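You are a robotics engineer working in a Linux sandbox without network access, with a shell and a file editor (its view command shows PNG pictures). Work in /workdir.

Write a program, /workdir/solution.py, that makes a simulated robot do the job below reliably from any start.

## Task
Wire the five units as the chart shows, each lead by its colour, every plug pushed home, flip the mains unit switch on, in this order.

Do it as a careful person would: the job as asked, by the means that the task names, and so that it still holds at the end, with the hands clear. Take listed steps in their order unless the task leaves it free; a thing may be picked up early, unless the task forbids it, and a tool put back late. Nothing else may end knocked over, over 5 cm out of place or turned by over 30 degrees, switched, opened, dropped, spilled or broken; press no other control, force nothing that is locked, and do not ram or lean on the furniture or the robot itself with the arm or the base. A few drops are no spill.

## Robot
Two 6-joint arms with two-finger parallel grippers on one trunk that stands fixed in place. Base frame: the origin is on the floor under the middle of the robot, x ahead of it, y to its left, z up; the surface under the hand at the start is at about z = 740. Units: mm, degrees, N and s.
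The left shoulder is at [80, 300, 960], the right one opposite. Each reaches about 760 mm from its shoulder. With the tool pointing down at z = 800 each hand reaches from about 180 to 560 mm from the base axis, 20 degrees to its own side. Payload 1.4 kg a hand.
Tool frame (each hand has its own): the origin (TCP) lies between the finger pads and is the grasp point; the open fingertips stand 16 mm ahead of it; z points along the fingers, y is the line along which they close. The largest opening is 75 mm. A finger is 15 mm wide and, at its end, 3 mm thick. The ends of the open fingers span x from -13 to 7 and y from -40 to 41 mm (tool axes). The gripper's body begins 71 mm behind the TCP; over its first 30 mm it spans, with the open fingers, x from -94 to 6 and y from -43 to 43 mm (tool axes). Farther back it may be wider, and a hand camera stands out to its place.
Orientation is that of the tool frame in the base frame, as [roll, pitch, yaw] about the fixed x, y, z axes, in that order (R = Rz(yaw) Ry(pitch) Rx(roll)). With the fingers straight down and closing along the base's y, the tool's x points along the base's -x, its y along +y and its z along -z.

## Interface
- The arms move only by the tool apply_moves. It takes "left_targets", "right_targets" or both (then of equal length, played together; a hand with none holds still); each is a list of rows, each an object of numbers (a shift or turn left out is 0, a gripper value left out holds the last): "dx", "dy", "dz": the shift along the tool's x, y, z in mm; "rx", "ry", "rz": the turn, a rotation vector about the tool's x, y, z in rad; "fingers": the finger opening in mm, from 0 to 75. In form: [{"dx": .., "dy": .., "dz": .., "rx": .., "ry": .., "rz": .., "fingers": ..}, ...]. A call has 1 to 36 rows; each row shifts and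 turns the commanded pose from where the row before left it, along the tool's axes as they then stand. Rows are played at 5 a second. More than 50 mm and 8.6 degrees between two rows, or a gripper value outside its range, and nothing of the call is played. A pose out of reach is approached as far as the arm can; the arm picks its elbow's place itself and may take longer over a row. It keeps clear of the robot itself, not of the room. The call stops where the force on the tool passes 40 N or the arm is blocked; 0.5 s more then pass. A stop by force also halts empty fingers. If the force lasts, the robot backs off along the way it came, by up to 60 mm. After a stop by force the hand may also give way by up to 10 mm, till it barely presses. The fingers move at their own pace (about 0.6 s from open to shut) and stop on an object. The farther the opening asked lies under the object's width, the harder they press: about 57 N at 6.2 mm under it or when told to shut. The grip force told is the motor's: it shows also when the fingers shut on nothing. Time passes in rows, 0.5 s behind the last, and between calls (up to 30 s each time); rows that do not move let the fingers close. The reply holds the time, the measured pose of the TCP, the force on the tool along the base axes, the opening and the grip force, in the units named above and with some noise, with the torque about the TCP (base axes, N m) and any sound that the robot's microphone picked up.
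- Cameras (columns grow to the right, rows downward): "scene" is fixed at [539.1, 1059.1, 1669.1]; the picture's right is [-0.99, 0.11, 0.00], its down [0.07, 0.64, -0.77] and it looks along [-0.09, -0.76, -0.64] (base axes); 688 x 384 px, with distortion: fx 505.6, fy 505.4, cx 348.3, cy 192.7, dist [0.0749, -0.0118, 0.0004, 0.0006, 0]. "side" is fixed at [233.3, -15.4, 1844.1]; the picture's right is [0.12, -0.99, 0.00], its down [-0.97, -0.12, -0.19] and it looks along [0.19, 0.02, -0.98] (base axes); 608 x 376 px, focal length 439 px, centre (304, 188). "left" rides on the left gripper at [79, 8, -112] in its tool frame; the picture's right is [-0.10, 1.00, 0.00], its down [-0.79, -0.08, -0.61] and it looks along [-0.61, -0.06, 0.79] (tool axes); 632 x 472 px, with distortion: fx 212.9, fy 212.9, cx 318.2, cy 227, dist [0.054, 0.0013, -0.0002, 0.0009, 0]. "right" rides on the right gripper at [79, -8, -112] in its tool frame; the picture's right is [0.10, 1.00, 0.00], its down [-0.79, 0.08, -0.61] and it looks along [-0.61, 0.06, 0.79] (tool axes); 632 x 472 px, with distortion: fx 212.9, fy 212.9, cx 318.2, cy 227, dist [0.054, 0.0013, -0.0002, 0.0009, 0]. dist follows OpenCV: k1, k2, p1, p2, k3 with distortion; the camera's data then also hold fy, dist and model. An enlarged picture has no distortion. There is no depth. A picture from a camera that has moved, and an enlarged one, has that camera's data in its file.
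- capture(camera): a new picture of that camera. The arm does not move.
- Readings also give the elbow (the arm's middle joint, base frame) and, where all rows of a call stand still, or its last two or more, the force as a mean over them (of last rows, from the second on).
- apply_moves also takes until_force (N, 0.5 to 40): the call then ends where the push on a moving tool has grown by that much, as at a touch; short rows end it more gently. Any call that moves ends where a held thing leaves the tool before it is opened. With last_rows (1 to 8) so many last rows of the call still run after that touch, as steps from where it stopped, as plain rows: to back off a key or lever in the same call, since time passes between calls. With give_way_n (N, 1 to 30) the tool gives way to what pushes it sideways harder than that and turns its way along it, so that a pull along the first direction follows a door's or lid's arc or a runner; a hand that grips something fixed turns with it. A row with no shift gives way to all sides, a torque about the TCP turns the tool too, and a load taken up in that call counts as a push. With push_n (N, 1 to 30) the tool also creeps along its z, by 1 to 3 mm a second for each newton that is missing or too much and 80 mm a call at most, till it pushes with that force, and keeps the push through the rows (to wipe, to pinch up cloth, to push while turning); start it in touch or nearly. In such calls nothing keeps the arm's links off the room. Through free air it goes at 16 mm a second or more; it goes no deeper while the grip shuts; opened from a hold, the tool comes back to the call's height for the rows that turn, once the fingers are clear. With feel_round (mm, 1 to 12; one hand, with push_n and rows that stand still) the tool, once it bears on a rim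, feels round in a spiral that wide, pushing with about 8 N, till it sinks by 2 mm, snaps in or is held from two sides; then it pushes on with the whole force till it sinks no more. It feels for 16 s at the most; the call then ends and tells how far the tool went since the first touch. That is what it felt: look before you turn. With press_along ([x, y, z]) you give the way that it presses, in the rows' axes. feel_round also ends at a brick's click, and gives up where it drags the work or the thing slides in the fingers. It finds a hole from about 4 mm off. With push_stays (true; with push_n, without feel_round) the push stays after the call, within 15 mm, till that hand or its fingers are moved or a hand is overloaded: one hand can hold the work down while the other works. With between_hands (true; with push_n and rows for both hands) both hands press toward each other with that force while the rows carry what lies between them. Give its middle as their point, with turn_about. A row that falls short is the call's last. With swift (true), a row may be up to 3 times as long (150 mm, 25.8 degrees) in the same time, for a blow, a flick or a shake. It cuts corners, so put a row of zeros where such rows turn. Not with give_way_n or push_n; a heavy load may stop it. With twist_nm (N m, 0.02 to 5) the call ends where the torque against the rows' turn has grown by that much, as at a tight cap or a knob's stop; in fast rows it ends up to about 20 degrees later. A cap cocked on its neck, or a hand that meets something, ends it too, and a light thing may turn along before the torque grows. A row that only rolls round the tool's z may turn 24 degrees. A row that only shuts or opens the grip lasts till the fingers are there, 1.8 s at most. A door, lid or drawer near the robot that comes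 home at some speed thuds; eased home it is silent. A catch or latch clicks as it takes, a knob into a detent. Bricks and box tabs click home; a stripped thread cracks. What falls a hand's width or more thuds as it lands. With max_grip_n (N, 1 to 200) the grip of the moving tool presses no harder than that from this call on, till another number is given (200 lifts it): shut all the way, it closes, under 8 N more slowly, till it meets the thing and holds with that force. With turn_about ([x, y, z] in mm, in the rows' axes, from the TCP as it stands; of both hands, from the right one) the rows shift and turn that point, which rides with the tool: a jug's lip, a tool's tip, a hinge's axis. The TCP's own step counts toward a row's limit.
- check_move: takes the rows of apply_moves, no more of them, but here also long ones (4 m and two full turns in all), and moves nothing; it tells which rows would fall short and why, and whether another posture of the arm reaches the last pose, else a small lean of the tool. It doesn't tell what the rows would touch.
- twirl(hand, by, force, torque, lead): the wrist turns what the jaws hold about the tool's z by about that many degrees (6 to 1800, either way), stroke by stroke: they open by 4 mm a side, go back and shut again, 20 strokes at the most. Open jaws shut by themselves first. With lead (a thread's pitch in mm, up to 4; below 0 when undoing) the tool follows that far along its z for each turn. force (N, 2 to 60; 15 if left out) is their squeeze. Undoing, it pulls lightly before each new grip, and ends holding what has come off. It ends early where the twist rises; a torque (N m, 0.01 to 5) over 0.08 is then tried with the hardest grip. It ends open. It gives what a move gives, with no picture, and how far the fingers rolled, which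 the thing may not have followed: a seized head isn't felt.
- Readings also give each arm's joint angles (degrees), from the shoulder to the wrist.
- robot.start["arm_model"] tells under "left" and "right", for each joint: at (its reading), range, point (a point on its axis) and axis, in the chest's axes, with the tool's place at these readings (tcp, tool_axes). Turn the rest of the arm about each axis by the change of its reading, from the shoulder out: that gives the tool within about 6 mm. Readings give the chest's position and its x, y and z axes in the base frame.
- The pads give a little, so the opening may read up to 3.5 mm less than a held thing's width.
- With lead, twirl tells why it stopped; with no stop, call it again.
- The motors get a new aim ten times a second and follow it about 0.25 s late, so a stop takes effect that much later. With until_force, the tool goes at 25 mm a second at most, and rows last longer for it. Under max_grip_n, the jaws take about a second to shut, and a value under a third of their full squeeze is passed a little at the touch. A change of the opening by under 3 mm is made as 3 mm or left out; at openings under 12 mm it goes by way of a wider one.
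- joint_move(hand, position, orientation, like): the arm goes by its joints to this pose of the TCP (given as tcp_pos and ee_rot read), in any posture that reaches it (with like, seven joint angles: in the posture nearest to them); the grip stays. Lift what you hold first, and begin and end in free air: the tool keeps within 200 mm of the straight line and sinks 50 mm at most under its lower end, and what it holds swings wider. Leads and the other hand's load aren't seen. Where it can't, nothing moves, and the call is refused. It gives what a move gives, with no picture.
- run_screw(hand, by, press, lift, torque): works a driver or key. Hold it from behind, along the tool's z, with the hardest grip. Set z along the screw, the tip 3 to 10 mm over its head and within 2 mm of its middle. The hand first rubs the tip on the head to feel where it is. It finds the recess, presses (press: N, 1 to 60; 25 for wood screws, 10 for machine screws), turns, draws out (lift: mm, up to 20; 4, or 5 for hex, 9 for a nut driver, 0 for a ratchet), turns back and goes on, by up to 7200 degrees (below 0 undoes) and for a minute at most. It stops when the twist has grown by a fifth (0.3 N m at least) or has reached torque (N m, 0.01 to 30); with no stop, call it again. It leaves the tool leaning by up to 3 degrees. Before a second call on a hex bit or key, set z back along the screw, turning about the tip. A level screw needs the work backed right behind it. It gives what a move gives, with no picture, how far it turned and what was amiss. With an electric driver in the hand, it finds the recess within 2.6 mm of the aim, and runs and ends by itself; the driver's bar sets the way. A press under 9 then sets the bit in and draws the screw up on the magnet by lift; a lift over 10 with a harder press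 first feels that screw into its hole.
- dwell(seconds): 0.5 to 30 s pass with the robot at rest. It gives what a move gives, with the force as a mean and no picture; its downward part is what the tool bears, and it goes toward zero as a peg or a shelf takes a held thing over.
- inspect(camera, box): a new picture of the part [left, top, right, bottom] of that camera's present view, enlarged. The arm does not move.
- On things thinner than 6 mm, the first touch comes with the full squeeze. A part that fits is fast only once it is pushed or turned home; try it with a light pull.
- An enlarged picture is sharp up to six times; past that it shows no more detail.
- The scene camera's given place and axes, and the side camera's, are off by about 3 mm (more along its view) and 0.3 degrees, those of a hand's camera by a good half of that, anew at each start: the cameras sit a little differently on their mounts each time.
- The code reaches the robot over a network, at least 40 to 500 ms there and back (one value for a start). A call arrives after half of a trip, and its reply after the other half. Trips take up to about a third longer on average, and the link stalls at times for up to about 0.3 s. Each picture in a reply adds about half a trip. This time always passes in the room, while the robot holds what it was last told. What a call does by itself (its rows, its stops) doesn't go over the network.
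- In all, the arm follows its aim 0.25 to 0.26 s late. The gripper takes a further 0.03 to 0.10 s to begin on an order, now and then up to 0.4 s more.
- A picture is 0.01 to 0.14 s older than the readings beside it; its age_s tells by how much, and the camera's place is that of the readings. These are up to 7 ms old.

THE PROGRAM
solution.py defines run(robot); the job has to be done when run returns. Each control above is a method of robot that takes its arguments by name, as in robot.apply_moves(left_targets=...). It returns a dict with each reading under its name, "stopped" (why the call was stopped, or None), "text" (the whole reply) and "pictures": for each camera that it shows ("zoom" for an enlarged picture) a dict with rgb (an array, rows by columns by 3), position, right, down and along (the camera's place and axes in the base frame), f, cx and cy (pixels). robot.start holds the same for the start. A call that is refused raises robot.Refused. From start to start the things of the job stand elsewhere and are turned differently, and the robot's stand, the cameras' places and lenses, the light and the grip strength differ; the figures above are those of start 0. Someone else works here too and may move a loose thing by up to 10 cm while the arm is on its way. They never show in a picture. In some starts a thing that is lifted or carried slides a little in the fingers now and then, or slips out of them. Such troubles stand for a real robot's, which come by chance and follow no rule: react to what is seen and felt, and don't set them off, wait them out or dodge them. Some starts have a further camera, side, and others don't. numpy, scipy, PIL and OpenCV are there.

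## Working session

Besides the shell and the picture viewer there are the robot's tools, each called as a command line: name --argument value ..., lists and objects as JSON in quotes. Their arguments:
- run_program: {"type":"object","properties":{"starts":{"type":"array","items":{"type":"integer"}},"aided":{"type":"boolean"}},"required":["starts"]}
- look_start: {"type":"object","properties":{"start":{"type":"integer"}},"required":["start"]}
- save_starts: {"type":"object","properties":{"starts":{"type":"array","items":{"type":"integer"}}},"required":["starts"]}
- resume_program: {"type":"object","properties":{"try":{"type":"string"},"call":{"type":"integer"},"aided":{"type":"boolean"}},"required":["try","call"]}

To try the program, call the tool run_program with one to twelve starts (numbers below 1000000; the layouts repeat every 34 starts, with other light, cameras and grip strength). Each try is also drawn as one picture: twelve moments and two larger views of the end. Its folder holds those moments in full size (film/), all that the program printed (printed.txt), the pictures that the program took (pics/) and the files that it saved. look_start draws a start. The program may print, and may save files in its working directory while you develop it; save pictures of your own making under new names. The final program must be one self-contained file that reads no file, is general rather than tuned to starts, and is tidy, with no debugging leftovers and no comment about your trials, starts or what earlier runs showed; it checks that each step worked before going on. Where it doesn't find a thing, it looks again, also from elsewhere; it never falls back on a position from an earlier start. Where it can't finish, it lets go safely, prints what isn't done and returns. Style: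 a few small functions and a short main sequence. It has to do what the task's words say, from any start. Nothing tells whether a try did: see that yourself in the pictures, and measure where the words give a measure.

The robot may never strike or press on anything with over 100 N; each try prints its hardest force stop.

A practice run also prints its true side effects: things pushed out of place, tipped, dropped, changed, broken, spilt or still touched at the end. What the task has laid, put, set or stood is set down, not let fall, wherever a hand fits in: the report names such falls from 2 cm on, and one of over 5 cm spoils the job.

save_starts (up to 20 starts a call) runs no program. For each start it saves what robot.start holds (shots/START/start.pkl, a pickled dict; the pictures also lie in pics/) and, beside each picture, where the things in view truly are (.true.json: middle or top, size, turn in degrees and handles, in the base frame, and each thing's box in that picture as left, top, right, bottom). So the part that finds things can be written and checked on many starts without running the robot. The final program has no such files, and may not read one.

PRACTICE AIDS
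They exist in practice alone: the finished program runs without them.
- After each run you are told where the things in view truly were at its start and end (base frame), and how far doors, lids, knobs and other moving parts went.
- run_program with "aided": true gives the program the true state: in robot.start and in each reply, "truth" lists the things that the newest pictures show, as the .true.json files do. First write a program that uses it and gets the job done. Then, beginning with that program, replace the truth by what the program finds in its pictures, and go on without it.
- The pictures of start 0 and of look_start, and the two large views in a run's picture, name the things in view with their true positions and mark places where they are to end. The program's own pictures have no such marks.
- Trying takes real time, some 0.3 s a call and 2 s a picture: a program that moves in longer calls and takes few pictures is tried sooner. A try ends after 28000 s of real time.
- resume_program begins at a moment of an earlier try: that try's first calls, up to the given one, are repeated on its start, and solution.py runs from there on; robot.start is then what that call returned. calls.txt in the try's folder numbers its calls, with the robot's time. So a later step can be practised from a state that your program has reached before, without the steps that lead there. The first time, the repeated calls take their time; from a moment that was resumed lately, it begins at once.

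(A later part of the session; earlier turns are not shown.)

View /workdir/w/m.png

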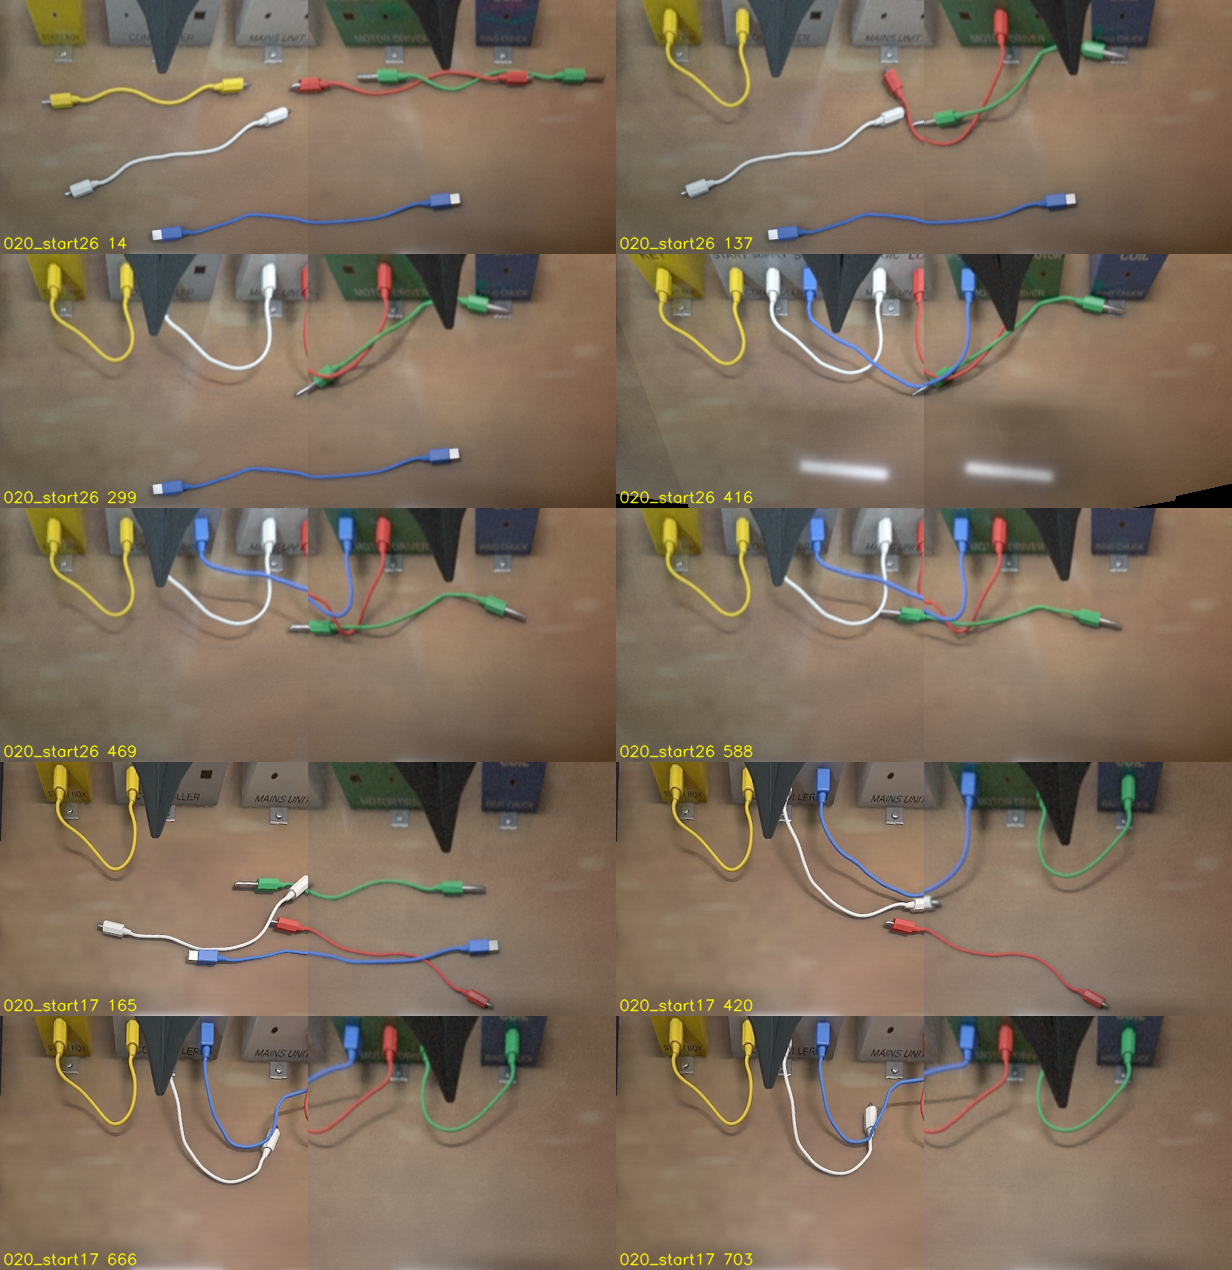

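```bash
cd /workdir && wc -l src/*.py w/dev.py w/ej.py && cat w/mk.sh && cat src/a_geo.py src/b_view.py
```

```text
  101 src/a_geo.py
  253 src/b_view.py
  166 src/c_arm.py
  163 src/d_find.py
  190 src/e_plan.py
  464 src/f_job.py
   25 w/dev.py
   36 w/ej.py
 1398 total
cd /workdir; cat src/*.py w/dev.py w/$1.py > solution.py; python3 -m pyflakes solution.py 2>/dev/null | head; python3 -c "import ast;ast.parse(open('solution.py').read())"
import itertools
from collections import Counter, namedtuple

import cv2
import numpy as np
from scipy.spatial.transform import Rotation

# ---------------------------------------------------------------- the things

TABLE = 740.0
# The row's frame: origin on the table under the middle of the mains unit's front, x into the units.
# name: (middle y, width, depth, height, colour)
UNITS = {"start box": (279.8, 60, 70, 73, "yellow"),
         "controller": (150, 135, 90, 78, "white"),
         "mains unit": (0, 100, 110, 78, "white"),
         "motor driver": (-150, 135, 90, 78, "green"),
         "ring chuck": (-294.8, 75, 75, 73, "blue")}
SOCKET_Z = 40.0
SOCKETS = {"KEY": 279.8, "START": 194, "SUPPLY": 150, "STEP": 106, "LOGIC": 24.2, "LOAD": -24.2,
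           "PULSE": -106, "POWER": -150, "MOTOR": -194, "COIL": -294.8}
CHART = {"yellow": ("KEY", "START"), "green": ("MOTOR", "COIL"), "white": ("SUPPLY", "LOGIC"),
         "red": ("LOAD", "POWER"), "blue": ("STEP", "PULSE")}
# A plug's frame: origin in the middle of its body, x along the pin, z up.
PIN = {"yellow": 14.0, "green": 30.0, "white": 10.0, "red": 10.0, "blue": 13.0}
BORE = {"yellow": 2.17, "green": 3.52, "white": 3.15, "red": 3.15, "blue": (6.4, 4.4)}
SHOULDER, BOOT, RADIUS = 13.0, 10.0, 7.0

# ---------------------------------------------------------------- geometry

DOWN = np.diag([-1.0, 1.0, -1.0])
inv, norm = np.linalg.inv, np.linalg.norm


def rotm(vector):
    return cv2.Rodrigues(np.array(vector, float))[0]


def rotv(matrix):
    return Rotation.from_matrix(matrix).as_rotvec()


def frame(rotation=np.eye(3), place=(0, 0, 0)):
    pose = np.eye(4)
    pose[:3, :3], pose[:3, 3] = rotation, place
    return pose


def shift(x=0.0, y=0.0, z=0.0):
    return frame(place=(x, y, z))


def turn(x=0.0, y=0.0, z=0.0):
    return frame(rotm(np.radians([x, y, z])))


def nudge(step):
    """The pose of a shift (mm) and a rotation vector (rad), or the poses of many."""
    poses = np.tile(np.eye(4), step.shape[:-1] + (1, 1))
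    poses[..., :3, :3], poses[..., :3, 3] = Rotation.from_rotvec(step[..., 3:]).as_matrix(), step[..., :3]
    return poses


def gap(goal, pose):
    """Shift and rotation vector from pose to goal, along the outer axes."""
    return np.r_[goal[:3, 3] - pose[:3, 3], rotv(goal[:3, :3] @ pose[:3, :3].T)]


def apply(pose, points):
    return np.asarray(points, float) @ pose[:3, :3].T + pose[:3, 3]


def apply_all(poses, points):
    return np.moveaxis(np.tensordot(poses[:, :3], np.insert(points, 3, 1, -1), (2, -1)), 1, -1)


def apart(pose, other):
    return norm(pose[:3, 3] - other[:3, 3])


def heading(pose):
    return np.degrees(np.arctan2(pose[1, 0], pose[0, 0]))


def unrolled(pose):
    """The pose turned about its x till its y lies nearest to the outer y."""
    return pose @ turn(x=np.degrees(np.arctan2(pose[1, 2], pose[1, 1])))


def corners(*spans):
    return np.array(list(itertools.product(*spans)), float)


def pieces(a, b, length, trim=0.0):
    """The line from a to b, shortened at both ends and cut into pieces of about that length."""
    a, b = np.asarray(a, float), np.asarray(b, float)
    full = norm(b - a)
    at = np.linspace(trim, full - trim, max(1, round((full - 2 * trim) / length)) + 1)
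    points = a + (b - a) * at[:, None] / full
    return np.stack([points[:-1], points[1:]], 1)


# ---------------------------------------------------------------- pictures

class View:
    """One picture with its camera."""

    def __init__(self, picture):
        self.rgb = picture["rgb"]
        self.size = np.array(self.rgb.shape[1::-1])
        axes = np.array([picture["right"], picture["down"], picture["along"]]).T
        self.pose = frame(Rotation.from_matrix(axes).as_matrix(), picture["position"])
        self.eye = self.pose[:3, 3]
        self.f = np.array([picture["f"], picture.get("fy", picture["f"])])
        self.centre = np.array([picture["cx"], picture["cy"]]) - 0.5
        self.dist = picture.get("dist", np.zeros(5))
        self.tone = cv2.GaussianBlur(np.log(self.rgb.astype(np.float32) + 20), (0, 0), 0.7)
        self.hidden = np.zeros(self.rgb.shape[:2], np.uint8)

    def move(self, by):
        self.pose = by @ self.pose
        self.eye = self.pose[:3, 3]

    def project(self, points):
        points = (points - self.eye) @ self.pose[:3, :3]
        x, y = np.moveaxis(points[..., :2] / np.maximum(points[..., 2:], 1e-3), -1, 0)
        k1, k2, p1, p2, _ = self.dist
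        r = np.minimum(x * x + y * y, 4)
        radial = 1 + r * (k1 + r * k2)
        return np.stack([x * radial + 2 * p1 * x * y + p2 * (r + 2 * x * x),
                         y * radial + 2 * p2 * x * y + p1 * (r + 2 * y * y)], -1) * self.f + self.centre

    def hide(self, points):
        """Rule out what the convex hull of these points covers."""
        hull = cv2.convexHull(np.clip(self.project(points), -2e4, 2e4).astype(np.int32))
        cv2.fillConvexPoly(self.hidden, hull, 1)

    def shows(self, pixels):
        inside = ((pixels > 2) & (pixels < self.size - 3)).all(-1)
        column, line = np.moveaxis(np.clip(pixels, 0, self.size - 1).astype(int), -1, 0)
        return inside & (self.hidden[line, column] == 0)


def sample(image, pixels):
    grid = pixels.reshape(len(pixels), -1, 2).astype(np.float32)
    values = cv2.remap(image, grid, None, cv2.INTER_LINEAR, borderMode=cv2.BORDER_REPLICATE)
    return values.reshape(pixels.shape[:-1] + image.shape[2:])


def find_edges(view, ends, reach):
    """For line pieces in the picture: the normal, the way along it to the best edge, and that edge's weight."""
    along = ends[:, 1] - ends[:, 0]
    normal = along[:, ::-1] * [1, -1] / np.maximum(norm(along, axis=1, keepdims=True), 1e-6)
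    offsets = np.arange(-reach - 2, reach + 3)
    grid = (ends[:, 0, None, None] + along[:, None, None] * np.linspace(0.1, 0.9, 5)[:, None, None]
            + normal[:, None, None] * offsets[:, None])
    profile = sample(view.tone, grid).mean(1)
    slope = norm(profile[:, 2:] - profile[:, :-2], axis=-1) / 2
    before, at, after = slope[:, :-2], slope[:, 1:-1], slope[:, 2:]
    merit = np.tanh(at / 0.15) * (at >= before) * (at >= after) * np.exp(-(offsets[2:-2] / reach) ** 2)
    best = np.arange(len(ends)), merit.argmax(1)
    bend = np.minimum(before[best] - 2 * at[best] + after[best], -1e-6)
    way = offsets[2:-2][best[1]] + np.clip((before[best] - after[best]) / (2 * bend), -1, 1)
    return normal, way, np.clip((at[best] - 0.012) / 0.04, 0, 1) * (merit[best] > 0)


def fit_edges(views, shape, start, prior, spread, reaches):
    """Lay a shape's edges on those in the pictures, staying near the prior pose within the spread (mm, degrees).

    Gives the pose and the share of the edges in sight that found their match."""
    pose, share = start, 0.0
    spread = np.r_[spread[:3], np.radians(spread[3:])]
    for reach in reaches:
        matches = []
        for view in views:
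            edges, trust = shape(apply(inv(pose), view.eye))
            ends = view.project(apply(pose, edges))
            seen = view.shows(ends).all(1)
            if seen.sum() >= 6:
                normal, way, weight = find_edges(view, ends[seen], reach)
                goal = (ends[seen].mean(1) * normal).sum(1) + way
                matches.append((view, edges[seen], normal, goal, weight, trust[seen]))
        if not matches:
            return pose, 0.0
        weight, trust = (np.concatenate([match[k] for match in matches]) for k in (4, 5))

        def misfit(trial):
            return np.concatenate([(view.project(apply(trial, edges)).mean(1) * normal).sum(1) - goal
                                   for view, edges, normal, goal, _, _ in matches])

        for _ in range(4):
            error = misfit(pose)
            slopes = np.array([misfit(pose @ nudge(step)) - error for step in np.diag(spread * 1e-3)]).T * 1e3
            firm = trust * weight / (max(0.6, reach / 4) ** 2 + error ** 2) / 2
            off = gap(inv(prior) @ pose, np.eye(4)) / spread
            step = np.linalg.solve((slopes.T * firm) @ slopes + np.eye(6), -(slopes.T * firm) @ error - off)
            pose = pose @ nudge(step * spread)
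        share = np.average(np.minimum(2 * weight, 1) * (abs(misfit(pose)) < 1.5), weights=trust)
    return pose, share


def likeness(rgb, colour):
    """How much each pixel looks like that colour, from 0 to 1."""
    hue, tint, light = np.moveaxis(cv2.cvtColor(rgb.astype(np.float32) / 255, cv2.COLOR_RGB2HSV), -1, 0)
    if colour == "white":
        warm = np.exp(-(((hue + 150) % 360 - 180) / 35) ** 2)
        return np.clip((0.42 - 0.17 * warm - tint) / 0.14, 0, 1) * np.clip((light - 0.3) / 0.2, 0, 1)
    middle, width = HUES[colour]
    near = np.clip((width - abs((hue - middle + 180) % 360 - 180)) / 6, 0, 1)
    return near * np.clip((tint - 0.3) / 0.2, 0, 1) * np.clip((light - 0.08) / 0.08, 0, 1)


HUES = {"yellow": (56, 17), "green": (142, 32), "red": (354, 18), "blue": (222, 22)}


def edge_scores(view, edges, poses, blur, colour=None):
    """For each of many poses, how well the picture has edges along these (and the colour inside them)."""
    tone = cv2.GaussianBlur(view.tone, (0, 0), blur)
    slope = np.dstack([cv2.Sobel(tone, -1, 1, 0), cv2.Sobel(tone, -1, 0, 1)]) * blur / 8
    ends = view.project(apply_all(poses, edges))
    along = ends[:, :, 1] - ends[:, :, 0]
    along /= np.maximum(norm(along, axis=-1, keepdims=True), 1e-6)
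    found = sample(slope, ends.mean(2))
    u, v = found[..., :3], found[..., 3:]
    across = norm(u * along[..., 1:] - v * along[..., :1], axis=-1)
    lengthwise = norm(u * along[..., :1] + v * along[..., 1:], axis=-1)
    score = np.tanh((across - lengthwise) / 0.07)
    if colour:
        like = cv2.GaussianBlur(likeness(view.rgb, colour), (0, 0), blur / 2)
        inward = along[..., ::-1] * [1, -1] * 2 * blur
        inward *= np.sign(((ends.mean((1, 2))[:, None] - ends.mean(2)) * inward).sum(-1, keepdims=True))
        score += sample(like, ends.mean(2) + inward) - 0.7 * sample(like, ends.mean(2) - inward)
    return (score * view.shows(ends.mean(2))).mean(1)


def search(view, edges, start, pivot, scatter, blurs, colour=None, count=2500):
    """The best of many poses scattered about the start (mm and degrees, in the pivot's frame), ever more closely."""
    steps, scatter = np.zeros((1, 6)), np.r_[scatter[:3], np.radians(scatter[3:])]
    for stage, blur in enumerate(blurs):
        steps = steps[RANDOM.integers(len(steps), size=count)] + RANDOM.normal(size=(count, 6)) * scatter * 0.4 ** stage
        poses = pivot @ nudge(steps) @ inv(pivot) @ start
        unlikely = ((steps / scatter) ** 2).sum(1) * 0.002
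        order = np.argsort(unlikely - edge_scores(view, edges, poses, blur, colour))
        steps = steps[order[:count // 50]]
    return poses[order[0]]


RANDOM = np.random.default_rng(0)


# ---------------------------------------------------------------- shapes

def unit_edges(name):
    """A unit's edges as (pieces, the two faces that meet there, trust), in the row's frame."""
    middle, width, depth, top, _ = UNITS[name]
    front, up = (-1, 0, 0), (0, 0, 1)
    left, right = middle + width / 2, middle - width / 2
    found = [(pieces((0, left, top), (0, right, top), 12, 3), (front, up), 0.3),
             (pieces((depth, left, top), (depth, right, top), 15, 3), (up, up), 0.5),
             (pieces((-23, middle - 12, 1.8), (-23, middle + 12, 1.8), 7, 1), (up, up), 0.6)]
    for y, side in ((left, 1), (right, -1)):
        found += [(pieces((0, y, 0), (0, middle + 12 * side, 0), 12, 3), (front, front), 0.5),
                  (pieces((0, y, 0), (0, y, top), 12, 3), (front, (0, side, 0)), 0.5),
                  (pieces((0, y, top), (depth, y, top), 15, 3), (up, up), 0.5),
                  (pieces((-23, middle + 12 * side, 1.8), (0, middle + 12 * side, 1.8), 7, 1), (up, up), 1)]
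    for colour, pair in CHART.items():
        for y in (SOCKETS[s] for s in pair if right < SOCKETS[s] < left):
            if colour == "blue":
                rim = np.array([(1, 1), (1, -1), (-1, -1), (-1, 1)]) * BORE[colour]
            else:
                angle = np.arange(10) * np.pi / 5
                rim = np.c_[np.cos(angle), np.sin(angle)] * BORE[colour] * 1.035
            rim = np.c_[np.zeros(len(rim)), rim] + (0, y, SOCKET_Z)
            found += [(pieces(a, b, 3.5), (front, front), 1.5) for a, b in zip(rim, np.roll(rim, 1, 0))]
    return found


ROW_PARTS = [(piece, faces, trust) for name in UNITS for part, faces, trust in unit_edges(name) for piece in part]
ROW_EDGES, ROW_FACES, ROW_TRUST = (np.array(column, float) for column in zip(*ROW_PARTS))
UNIT_BOXES = np.array([[(0, y - w / 2, 0), (d, y + w / 2, h)] for y, w, d, h, _ in UNITS.values()])


def seated_boxes(filled):
    return [np.array([(-42, -8, -8), (0, 8, 8)]) + (0, SOCKETS[socket], SOCKET_Z) for socket in filled]


def row_shape(origin, filled):
    """A function that gives the row's edges as seen from an eye, about this origin, and how far each is trusted."""
    def shape(eye):
        middles = ROW_EDGES.mean(1)
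        sight = eye + origin - middles
        sight = sight / norm(sight, axis=1, keepdims=True) + 1e-9
        seen = (ROW_FACES * sight[:, None]).sum(-1).max(1) > 0.12
        for low, high in [*(UNIT_BOXES + [(1, 1, -9), (-1, -1, -1)]), *seated_boxes(filled)]:
            a, b = (low - middles) / sight, (high - middles) / sight
            enter, leave = np.minimum(a, b).max(1), np.maximum(a, b).min(1)
            seen &= (enter > leave) | (leave < 0)
        return ROW_EDGES[seen] - origin, ROW_TRUST[seen]
    return shape


def plug_ring(colour, x, inset=0.0):
    """The corners of a plug's cross-section: a rounded square for the blue one, else an octagon."""
    if colour == "blue":
        angle = np.radians(np.arange(16) * 30 - np.arange(16) // 4 * 30)
        middles = np.repeat([(1, 1), (-1, 1), (-1, -1), (1, -1)], 4, 0) * (5.3, 4.8)
        ring = middles + np.c_[np.cos(angle), np.sin(angle)] * (2.2 - inset)
    else:
        angle = np.radians(np.arange(8) * 45 + 22.5)
        ring = np.c_[np.cos(angle), np.sin(angle)] * (RADIUS - inset) / np.cos(np.pi / 8)
    return np.c_[np.full(len(ring), x), ring]


def plug_shape(colour):
    """A function that gives a plug's edges as seen from an eye, and how far each is trusted."""
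    bevel = 2.2 if colour == "blue" else 1.0
    points = np.concatenate([plug_ring(colour, end * (SHOULDER - bevel * back), bevel * inset)
                             for back, inset in ((0, 1), (0.3, 0.3), (1, 0)) for end in (1, -1)])

    def shape(eye):
        sight = -eye / norm(eye)
        flat = (points - eye) / ((points - eye) @ sight)[:, None] @ np.linalg.svd(sight[None])[2][1:].T
        hull = points[cv2.convexHull((flat * 1e3).astype(np.float32), returnPoints=False).ravel()]
        parts = [(pieces(a, b, 1.5 + 0.08 * abs(a - b)[0]), min(1.0, norm(a - b) / 1.5))
                 for a, b in zip(hull, np.roll(hull, 1, 0)) if norm(a - b) > 0.7]
        ring = plug_ring(colour, np.sign(eye[0]) * (SHOULDER - RIM * bevel))
        before = np.roll(ring, 1, 0)
        facing = np.cross(ring - before, (1, 0, 0)) @ eye > norm(ring - before, axis=1) * (RADIUS + 0.1 * norm(eye))
        for k in np.flatnonzero(facing & (norm(ring - before, axis=1) > 3)):
            if abs(sight[0]) > 0.4:
                parts.append((pieces(ring[k], before[k], 1.5, 0.5), 0.7))
            if facing[k - 1] and colour != "blue":
                parts.append((pieces(before[k], before[k] * (-1, 1, 1), 6, 1), 0.5))
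        edges = np.concatenate([part for part, _ in parts])
        trust = np.concatenate([np.full(len(part), trust) for part, trust in parts])
        path = edges.mean(1) - sight * np.linspace(0, 45, 23)[:, None, None]
        back, aside = -SHOULDER - path[..., 0], norm(path[..., 1:], axis=-1)
        covered = ((back > 0) & (back < BOOT + 6) & (aside < np.maximum(4.6 - 0.14 * back, 3))
                   | (path[..., 0] > SHOULDER) & (path[..., 0] < SHOULDER + PIN[colour]) & (aside < 4)).any(0)
        return edges[~covered], trust[~covered]
    return shape


RIM = 0.8


def hand_parts(opening):
    """Convex parts that enclose the fingers and the gripper's body, in the tool's frame."""
    parts = [corners((-94, 8), (-48, 48), (-66, -100))]
    for side in (1, -1):
        for outline in ([(7, 3.5, 17), (-7, 3.5, 17), (7, 10, -6), (-27, 10, -6)],
                        [(7, 10, -6), (-27, 10, -6), (7, 31, -52), (-75, 31, -52), (7, 31, -70)]):
            parts.append(np.array([(x, side * (opening / 2 + y * outer), z)
                                   for x, y, z in outline for outer in (0, 1)]))
    return parts
```

```bash
cd /workdir && cat src/c_arm.py src/e_plan.py
```

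```text
# ---------------------------------------------------------------- the arms

JOINTS = [0, 1, 3, 4, 5, 6]
STIFFNESS = np.array([80, 80, 80, 10, 10, 10]) * 1e3  # N mm for each radian
SHAKE = np.radians([0.9, 1.6, -1.3, 1.6, 1.3, 1.3])  # frees every joint from its friction
MOST_SAG = np.array([10, 10, 10, 0.04, 0.04, 0.04])


class Arm:
    """One arm: its kinematics, its last readings and the pose that it was last told to take (aim)."""

    def __init__(self, robot, hand):
        self.robot, self.hand, self.side = robot, hand, 1 if hand == "left" else -1
        model, chest = robot.start["arm_model"][hand], np.array(robot.start["chest position"])
        self.rest = np.radians(model["at"])[JOINTS]
        self.low, self.high = np.radians(model["range"])[JOINTS].T
        self.points = np.array(model["point"])[JOINTS] + chest
        self.axes = np.array([axis / norm(axis) for axis in np.array(model["axis"])[JOINTS]])
        self.rest_pose = frame(rotm(rotv(np.array(model["tool_axes"]).T)), model["tcp"] + chest)
        wrist = self.points[5] + self.axes[5] * ((self.points[4] - self.points[5]) @ self.axes[5])
        self.wrist = apply(inv(self.rest_pose), wrist)
        self.links = norm(np.diff([*self.points[1:4], wrist], axis=0), axis=1)
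        self.zero = 0
        self.zero = self.rest - self.inverse(self.rest_pose)
        self.sounds = set()
        self.read(robot.start)
        self.aim, self.sag = self.pose, np.zeros(6)
        self.camera = View(robot.start["pictures"][hand])  # in the tool's frame
        self.camera.move(inv(self.pose))

    def forward(self, angles):
        """The tool's pose at these joint angles, and the Jacobian."""
        pose, axes, points = np.eye(4), [], []
        for axis, point, angle in zip(self.axes, self.points, angles - self.rest):
            axes.append(pose[:3, :3] @ axis)
            points.append(apply(pose, point))
            rotation = rotm(axis * angle)
            pose = pose @ frame(rotation, point - rotation @ point)
        pose = pose @ self.rest_pose
        return pose, np.c_[np.cross(axes, pose[:3, 3] - points), axes].T

    def inverse(self, poses):
        """The joint angles for one pose or many, whatever the joints' limits."""
        x, y, z = (poses[..., :3, :3] @ self.wrist + poses[..., :3, 3] - self.points[0]).T
        yaw = np.arctan2(y, x)
        hand = Rotation.from_rotvec(np.multiply.outer(yaw, (0, 0, -1))).as_matrix() @ poses[..., :3, :3] @ DOWN
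        pitch, swing, roll = Rotation.from_matrix(hand).as_euler("YXZ").T
        (upper, fore, drop), shoulder = self.links, self.points[1] - self.points[0]
        out = np.hypot(x, y) - norm(shoulder[:2]) + drop * np.sin(pitch)
        up = z - shoulder[2] + drop * np.cos(pitch)
        bend = np.arccos(np.clip((out ** 2 + up ** 2 - upper ** 2 - fore ** 2) / (2 * upper * fore), -1, 1))
        lean = np.arctan2(out, up) - np.arctan2(fore * np.sin(bend), upper + fore * np.cos(bend))
        yaw, swing, roll = yaw * self.side, swing * self.side, roll * self.side
        return np.stack([-yaw, lean, bend, pitch - lean - bend, swing, roll], -1) + self.zero

    def leeway(self, poses):
        """For each pose, by how many degrees the joints stay off their limits and the elbow off being straight."""
        angles = self.inverse(poses)
        room = np.minimum(angles - self.low - np.radians([0, 0, 28, 0, 12, 0]), self.high - angles)
        return np.degrees(room.min(-1))

    def read(self, reply):
        def own(name):
            return reply[f"{self.hand}_{name}"]
        self.pose = frame(Rotation.from_euler("xyz", own("ee_rot"), degrees=True).as_matrix(), own("tcp_pos"))
        self.opening, self.stopped = own("width"), reply["stopped"]
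        note_reply(self, reply)
        if self.stopped:
            self.aim = self.pose

    def held_back(self, most):
        """Whether the last move was stopped, or left the tool that far beside its aim."""
        return self.stopped or norm((self.aim - self.pose)[:2, 3]) > most

    def call(self, control, **arguments):
        """Use a control of the robot, and listen for a plug that snaps home or pops out."""
        reply = getattr(self.robot, control)(**arguments)
        heard = " ".join(text for text in reply["text"].splitlines() if text.startswith("heard"))
        self.sounds |= {sound for sound in ("snap", "pop") if sound in heard}
        return reply

    def travel(self, goal):
        """Go through free air, by the joints or else straight."""
        euler = Rotation.from_matrix(goal[:3, :3]).as_euler("xyz", degrees=True)
        self.sag = np.zeros(6)
        try:
            reply = self.call("joint_move", hand=self.hand, position=goal[:3, 3].tolist(), orientation=euler.tolist())
        except self.robot.Refused:
            note("REFUSED")
            return self.glide(goal, 30)
        self.aim = goal
        self.read(reply)

    def play(self, poses, fingers=None):
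        """Go through these poses, five a second, with more between those that lie far apart."""
        poses = through([self.aim, *poses], 45)
        for first in range(0, len(poses), 36):
            rows = []
            for pose in poses[first:first + 36]:
                step = gap(inv(self.aim) @ pose, np.eye(4))
                rows.append(dict(zip(("dx", "dy", "dz", "rx", "ry", "rz"), step.tolist())))
                self.aim = pose
            if fingers is not None:
                rows[0]["fingers"] = fingers
            self.read(self.call("apply_moves", **{self.hand + "_targets": rows}))
            if self.stopped:
                return

    def glide(self, goal, pace=20):
        self.play(line(self.aim, goal, pace))

    def settle(self, goal, fingers=None):
        """Come to rest at the goal, allowing for how far the last rests fell short."""
        aim = moved(goal, self.sag)
        self.play(line(self.aim, aim, 15) + self.shake([aim] * 12, 1.0, 0.3) + [aim], fingers)
        self.sag = np.clip(self.sag + 0.7 * gap(goal, self.pose), -MOST_SAG, MOST_SAG)

    def grip(self, opening):
        self.play([self.aim], opening)

    def bent(self, pose, change):
        """The pose with the joints turned by that much."""
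        angles = self.inverse(pose)
        return self.forward(angles + change)[0] @ inv(self.forward(angles)[0]) @ pose

    def shake(self, poses, first, last):
        """These poses with every joint swung to and fro, so that friction holds none aside."""
        sizes = np.linspace(first, last, len(poses)) * (-1) ** np.arange(len(poses))
        return [self.bent(pose, SHAKE * size) for pose, size in zip(poses, sizes)]

    def pressing(self, pose, point, force, torque):
        """The aim at which the soft joints, with the tool held at this pose, load its point with force and torque."""
        load = np.r_[force, torque + np.cross(pose[:3, :3] @ point, force)]
        return self.bent(pose, self.forward(self.inverse(pose))[1].T @ load / STIFFNESS)

    def look(self):
        return View(self.call("capture", camera=self.hand)["pictures"][self.hand])

    def zoom(self, point, times):
        """An enlarged picture about that point."""
        half = self.camera.size / times / 2
        pixel = np.clip(self.camera.project(apply(inv(self.pose), point)), half, self.camera.size - half)
        box = np.r_[pixel - half, pixel + half].round().astype(int).tolist()
        return View(self.call("inspect", camera=self.hand, box=box)["pictures"]["zoom"])

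    def hide_in(self, *views):
        for view, part in itertools.product(views, hand_parts(self.opening)):
            view.hide(apply(self.pose, part))


def line(start, goal, pace):
    """Poses along the straight way, no farther apart than the pace (mm)."""
    way = gap(goal, start)
    count = int(max(norm(way[:3]) / pace, norm(way[3:]) / min(0.13, pace / 100))) + 1
    return [moved(start, way * (k + 1) / count) for k in range(count)]


def through(stops, pace):
    return [pose for a, b in zip(stops, stops[1:]) for pose in line(a, b, pace)]


def moved(pose, way):
    """The pose after a shift and a turn about its own origin, along the outer axes."""
    return frame(rotm(way[3:]) @ pose[:3, :3], pose[:3, 3] + way[:3])


# ---------------------------------------------------------------- planning

OPENING = 28.0
CARRY = 39.0  # how far a plug is lifted
LANE = 105.0  # how far before the units a plug is carried along them
REACH = {"yellow": 150, "green": 170, "white": 195, "red": 195, "blue": 270}  # slack between a lead's boots


def grasp(tilt, lean=0, flip=0, back=0):
    """The tool's pose in the frame of a lying plug: leaning back and aside, a fingertip's corner at the table."""
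    height = 0.5 - RADIUS + 6 * abs(np.sin(np.radians(tilt))) + 13 * abs(np.sin(np.radians(lean)))
    place = shift(-1.5 - back, 0, height)
    return place @ turn(z=180 * flip) @ turn(x=lean) @ turn(y=-tilt) @ frame(DOWN) @ shift(z=-16)


# Grips with what speaks against each: those that can push a plug in, and those that can move it on the table.
PUSH_GRIPS = [(grasp(40), 0), (grasp(46), 4), (grasp(34), 6)]
MOVE_GRIPS = [(grasp(tilt, lean, flip, back), abs(tilt - 20) / 8 + abs(lean) + 3 * flip + 1.5 * back)
              for tilt in (20, 40, 0, -18) for lean in (0, 14, -14, 28, -28) for flip in (0, 1) for back in (0, 42)]


def by_lead(grip):
    """Whether this grip takes a plug by the lead behind it."""
    return apply(grip, (0, 0, 16))[0] < -SHOULDER


def hand_points():
    """Points on the fingers, the gripper's body, its camera and the wrist, in the tool's frame."""
    parts = [corners(np.linspace(-94, 6, 5), np.linspace(-43, 43, 5), (-71, -100)),
             corners((64, 94), (-22, 0, 22), (-100, -135)), corners((-76, -12), (-32, 32), (-140, -200))]
    for z in np.linspace(16, -64, 11):
        front = np.interp(z, (-48, -42, -31, 16), (-93, -72, -50, -6))
        outer = OPENING / 2 + np.interp(z, (-50, -8, 16), (25, 7, 3))
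        parts.append(corners(np.linspace(front, 6, 6), (-outer, outer), [z]))
    return np.concatenate(parts)


HAND = hand_points()


class Bench:
    """What is known of the table: the row of units, the filled sockets and what lies about."""

    def __init__(self, row):
        self.row, self.filled = row, set()
        self.unsure = set()  # filled sockets whose plug may not be home
        self.loose = []  # (colour, pose)
        self.blanks = []  # (colour, pose) where a close look showed no plug
        self.turned = []  # (colour, pose) where it showed one lying the other way round
        self.setbacks = Counter()
        self.maps = {}

    def free(self, colour):
        return sorted(set(CHART[colour]) - self.filled, key=SOCKETS.get)

    def judge(self, colour, score, pose):
        """A possible plug after what close looks showed there. Its own lead may also hang down there from a socket."""
        def near(places):
            return [place for name, place in places if name == colour and apart(pose, place) < 15]
        seated = [self.mouth(socket) @ shift(-25, 0, -33) for socket in self.filled & set(CHART[colour])]
        score -= len(near(self.blanks)) + 0.4 * any(apart(pose, place) < 35 for place in seated)
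        return score, (near(self.turned) or [pose])[-1]

    def mouth(self, socket):
        return self.row @ shift(0, SOCKETS[socket], SOCKET_Z)

    def boxes(self):
        """What the hands keep off, in the row's frame: the units, what stands on them and the seated plugs."""
        tops = [[(12, y - 30, 0), (depth - 8, y + 30, top + 24)] for y, _, depth, top, _ in UNITS.values()]
        return np.array([*UNIT_BOXES, *tops, *seated_boxes(self.filled)])

    def clearance(self, poses):
        """For each pose of the tool, how far the hand stays off those boxes, the trunk, the side wall and the chart."""
        points, boxes = apply_all(inv(self.row) @ poses, HAND)[:, :, None], self.boxes()
        off_boxes = np.maximum(boxes[:, 0] - points, points - boxes[:, 1]).max(-1).min((1, 2))
        off_walls = np.minimum(points[..., 1] + 620, 125 - points[..., 0]).min((1, 2))
        return np.minimum.reduce([off_boxes, off_walls, apply_all(poses, HAND)[..., 0].min(1) - 175])

    def clutter(self, points, colour):
        """How much of these points is covered by leads of other colours."""
        return sample(sum(image for name, image in self.maps.items() if name != colour), map_pixels(points)).mean(-1)

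    def route(self, start, end, lift=CARRY):
        """The poses that a plug is carried through: up, out to the lane before the units, along it and in."""
        def lifted(pose, lane):
            back = max(0.0, (inv(self.row) @ pose)[0, 3] + LANE) if lane else 0.0
            return shift(*(-back * self.row[:2, 0]), TABLE + RADIUS + lift - pose[2, 3]) @ pose
        return [lifted(start, False), lifted(start, True), lifted(end, True), lifted(end, False)]

    def fits(self, arm, poses):
        """For each pose of the tool, whether the arm gets there with room to spare."""
        across = np.minimum(poses[:, 1, 3] * arm.side, apply_all(poses, arm.wrist[None])[:, 0, 1] * arm.side)
        good = (arm.leeway(poses) > 7) & (across > -190)
        if good.any():
            good[good] = self.clearance(poses[good]) > 5
        return good

    def passable(self, arm, grip, start, end):
        """Whether the arm can take a plug with this grip and carry it from start to end."""
        stops = [shift(z=110) @ start, start, *self.route(start, end), end]
        return self.fits(arm, np.array(through(stops, 25)) @ grip).all()


def colour_of(socket):
    return next(colour for colour, pair in CHART.items() if socket in pair)


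def before(mouth, colour, distance):
    """A plug's pose with its tip that far before a socket's mouth."""
    return mouth @ shift(-distance - PIN[colour] - SHOULDER)


def socket_for(bench, colour, plug):
    """The free socket for a plug, so that the two ends of its lead need not cross."""
    free = bench.free(colour)
    others = [pose for name, pose in bench.loose if name == colour and pose is not plug]
    divide = others[0][1, 3] if others else np.mean([bench.mouth(name)[1, 3] for name in free])
    return free[-1] if plug[1, 3] > divide else free[0]


def pushers(bench, arms, colour, socket):
    """The arms and grips that can push a plug into this socket, the best first."""
    mouth = bench.mouth(socket)
    poses = np.array([before(mouth, colour, distance) for distance in (70, -PIN[colour])])
    options = [(cost - arm.side * mouth[1, 3] / 20, arm, grip) for arm in arms for grip, cost in PUSH_GRIPS
               if arm.leeway(poses @ grip).min() > 7 and arm.side * mouth[1, 3] > -110]
    return [option[1:] for option in sorted(options, key=lambda option: option[0])]


def plan_direct(bench, arms, colour, plug, socket):
    """An arm and a grip that take the plug from where it lies to its socket, or None."""
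    end = before(bench.mouth(socket), colour, 25)
    for arm, grip in pushers(bench, arms, colour, socket):
        if bench.passable(arm, grip, plug, end):
            return arm, grip
    return None


def plan_move(bench, arms, colour, plug, socket):
    """An arm, a grip and a spot to lay the plug on so that it is easier to plug in from there, or None."""
    mouth = bench.mouth(socket)
    across = np.r_[mouth[1, 3] + np.arange(-240, 241, 40), plug[1, 3] + np.arange(-40, 41, 40)]
    places = corners(mouth[0, 3] - np.arange(85, 240, 30), across, np.arange(-120, 121, 20))
    spots = flat_poses(places) @ shift(z=RADIUS)
    cost = (norm(spots[:, :2, 3] - plug[:2, 3], axis=1) / 12 + norm(spots[:, :2, 3] - mouth[:2, 3], axis=1) / 10
            + abs(places[:, 2]) / 5 + 120 * bench.clutter(apply_all(spots, FOOTPRINT), colour))
    ready = np.zeros(len(spots), bool)
    for arm, grip in pushers(bench, arms, colour, socket):
        ready |= np.min([arm.leeway(spots @ turn(z=swing) @ grip) for swing in (-25, 25)], 0) > 7
    cost += 60 * ~ready
    for anchor in set(CHART[colour]) & bench.filled:
        boots = apply_all(spots, np.array([(-23.0, 0, 0)]))[:, 0]
        cost += 3 * np.maximum(0, norm(boots - apply(bench.mouth(anchor), (-36, 0, 0)), axis=1) - REACH[colour])
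    options = []
    for arm, (grip, dislike) in itertools.product(arms, MOVE_GRIPS):
        if bench.fits(arm, np.array([shift(z=z) @ plug @ grip for z in (0, 40, 110)])).all():
            good = np.flatnonzero(arm.leeway(spots @ grip) > 7)
            dislike += 120 * bench.clutter(apply(plug @ grip @ shift(z=16), FINGERPRINT)[None], colour)[0]
            dislike += RANDOM.uniform(0, 30 * bench.setbacks[colour])
            options += [(cost[k] + dislike, arm, grip, spots[k]) for k in good[np.argsort(cost[good])[:25]]]
    for _, arm, grip, spot in sorted(options, key=lambda option: option[0]):
        if bench.passable(arm, grip, plug, spot):
            return arm, grip, spot
    return None


FOOTPRINT = corners(np.arange(-30.0, 41, 5), np.arange(-20, 21, 4), [0])
FINGERPRINT = corners(np.arange(-12.0, 13, 3), np.arange(-18, 19, 3), [0])
Step = namedtuple("Step", "colour plug socket arm grip spot")  # with a spot, the plug is only laid there


def next_step(bench, arms):
    """The plug to handle next and how. So that leads don't tangle, one that lies under another waits for it;
    begun leads come first, then plugs that lie near the units and free of others."""
    options, crossed = [], crossed_leads(bench.maps, bench.loose)
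    note("crossed", crossed) if crossed else None
    for colour, plug in bench.loose:
        socket = socket_for(bench, colour, plug)
        direct = plan_direct(bench, arms, colour, plug, socket) if bench.setbacks[colour] < 2 else None
        cost = (1500 * bench.clutter(apply(plug, FINGERPRINT)[None], colour)[0] - (inv(bench.row) @ plug)[0, 3]
                + 500 * (colour in crossed) - 300 * (len(bench.free(colour)) == 1)
                + 60 * (direct is None) + 100 * bench.setbacks[colour])
        options.append((cost, colour, plug, socket, direct))
    for _, colour, plug, socket, direct in sorted(options, key=lambda option: option[0]):
        plan = (*direct, None) if direct else plan_move(bench, arms, colour, plug, socket)
        if plan:
            return Step(colour, plug, socket, *plan)
    return None
```

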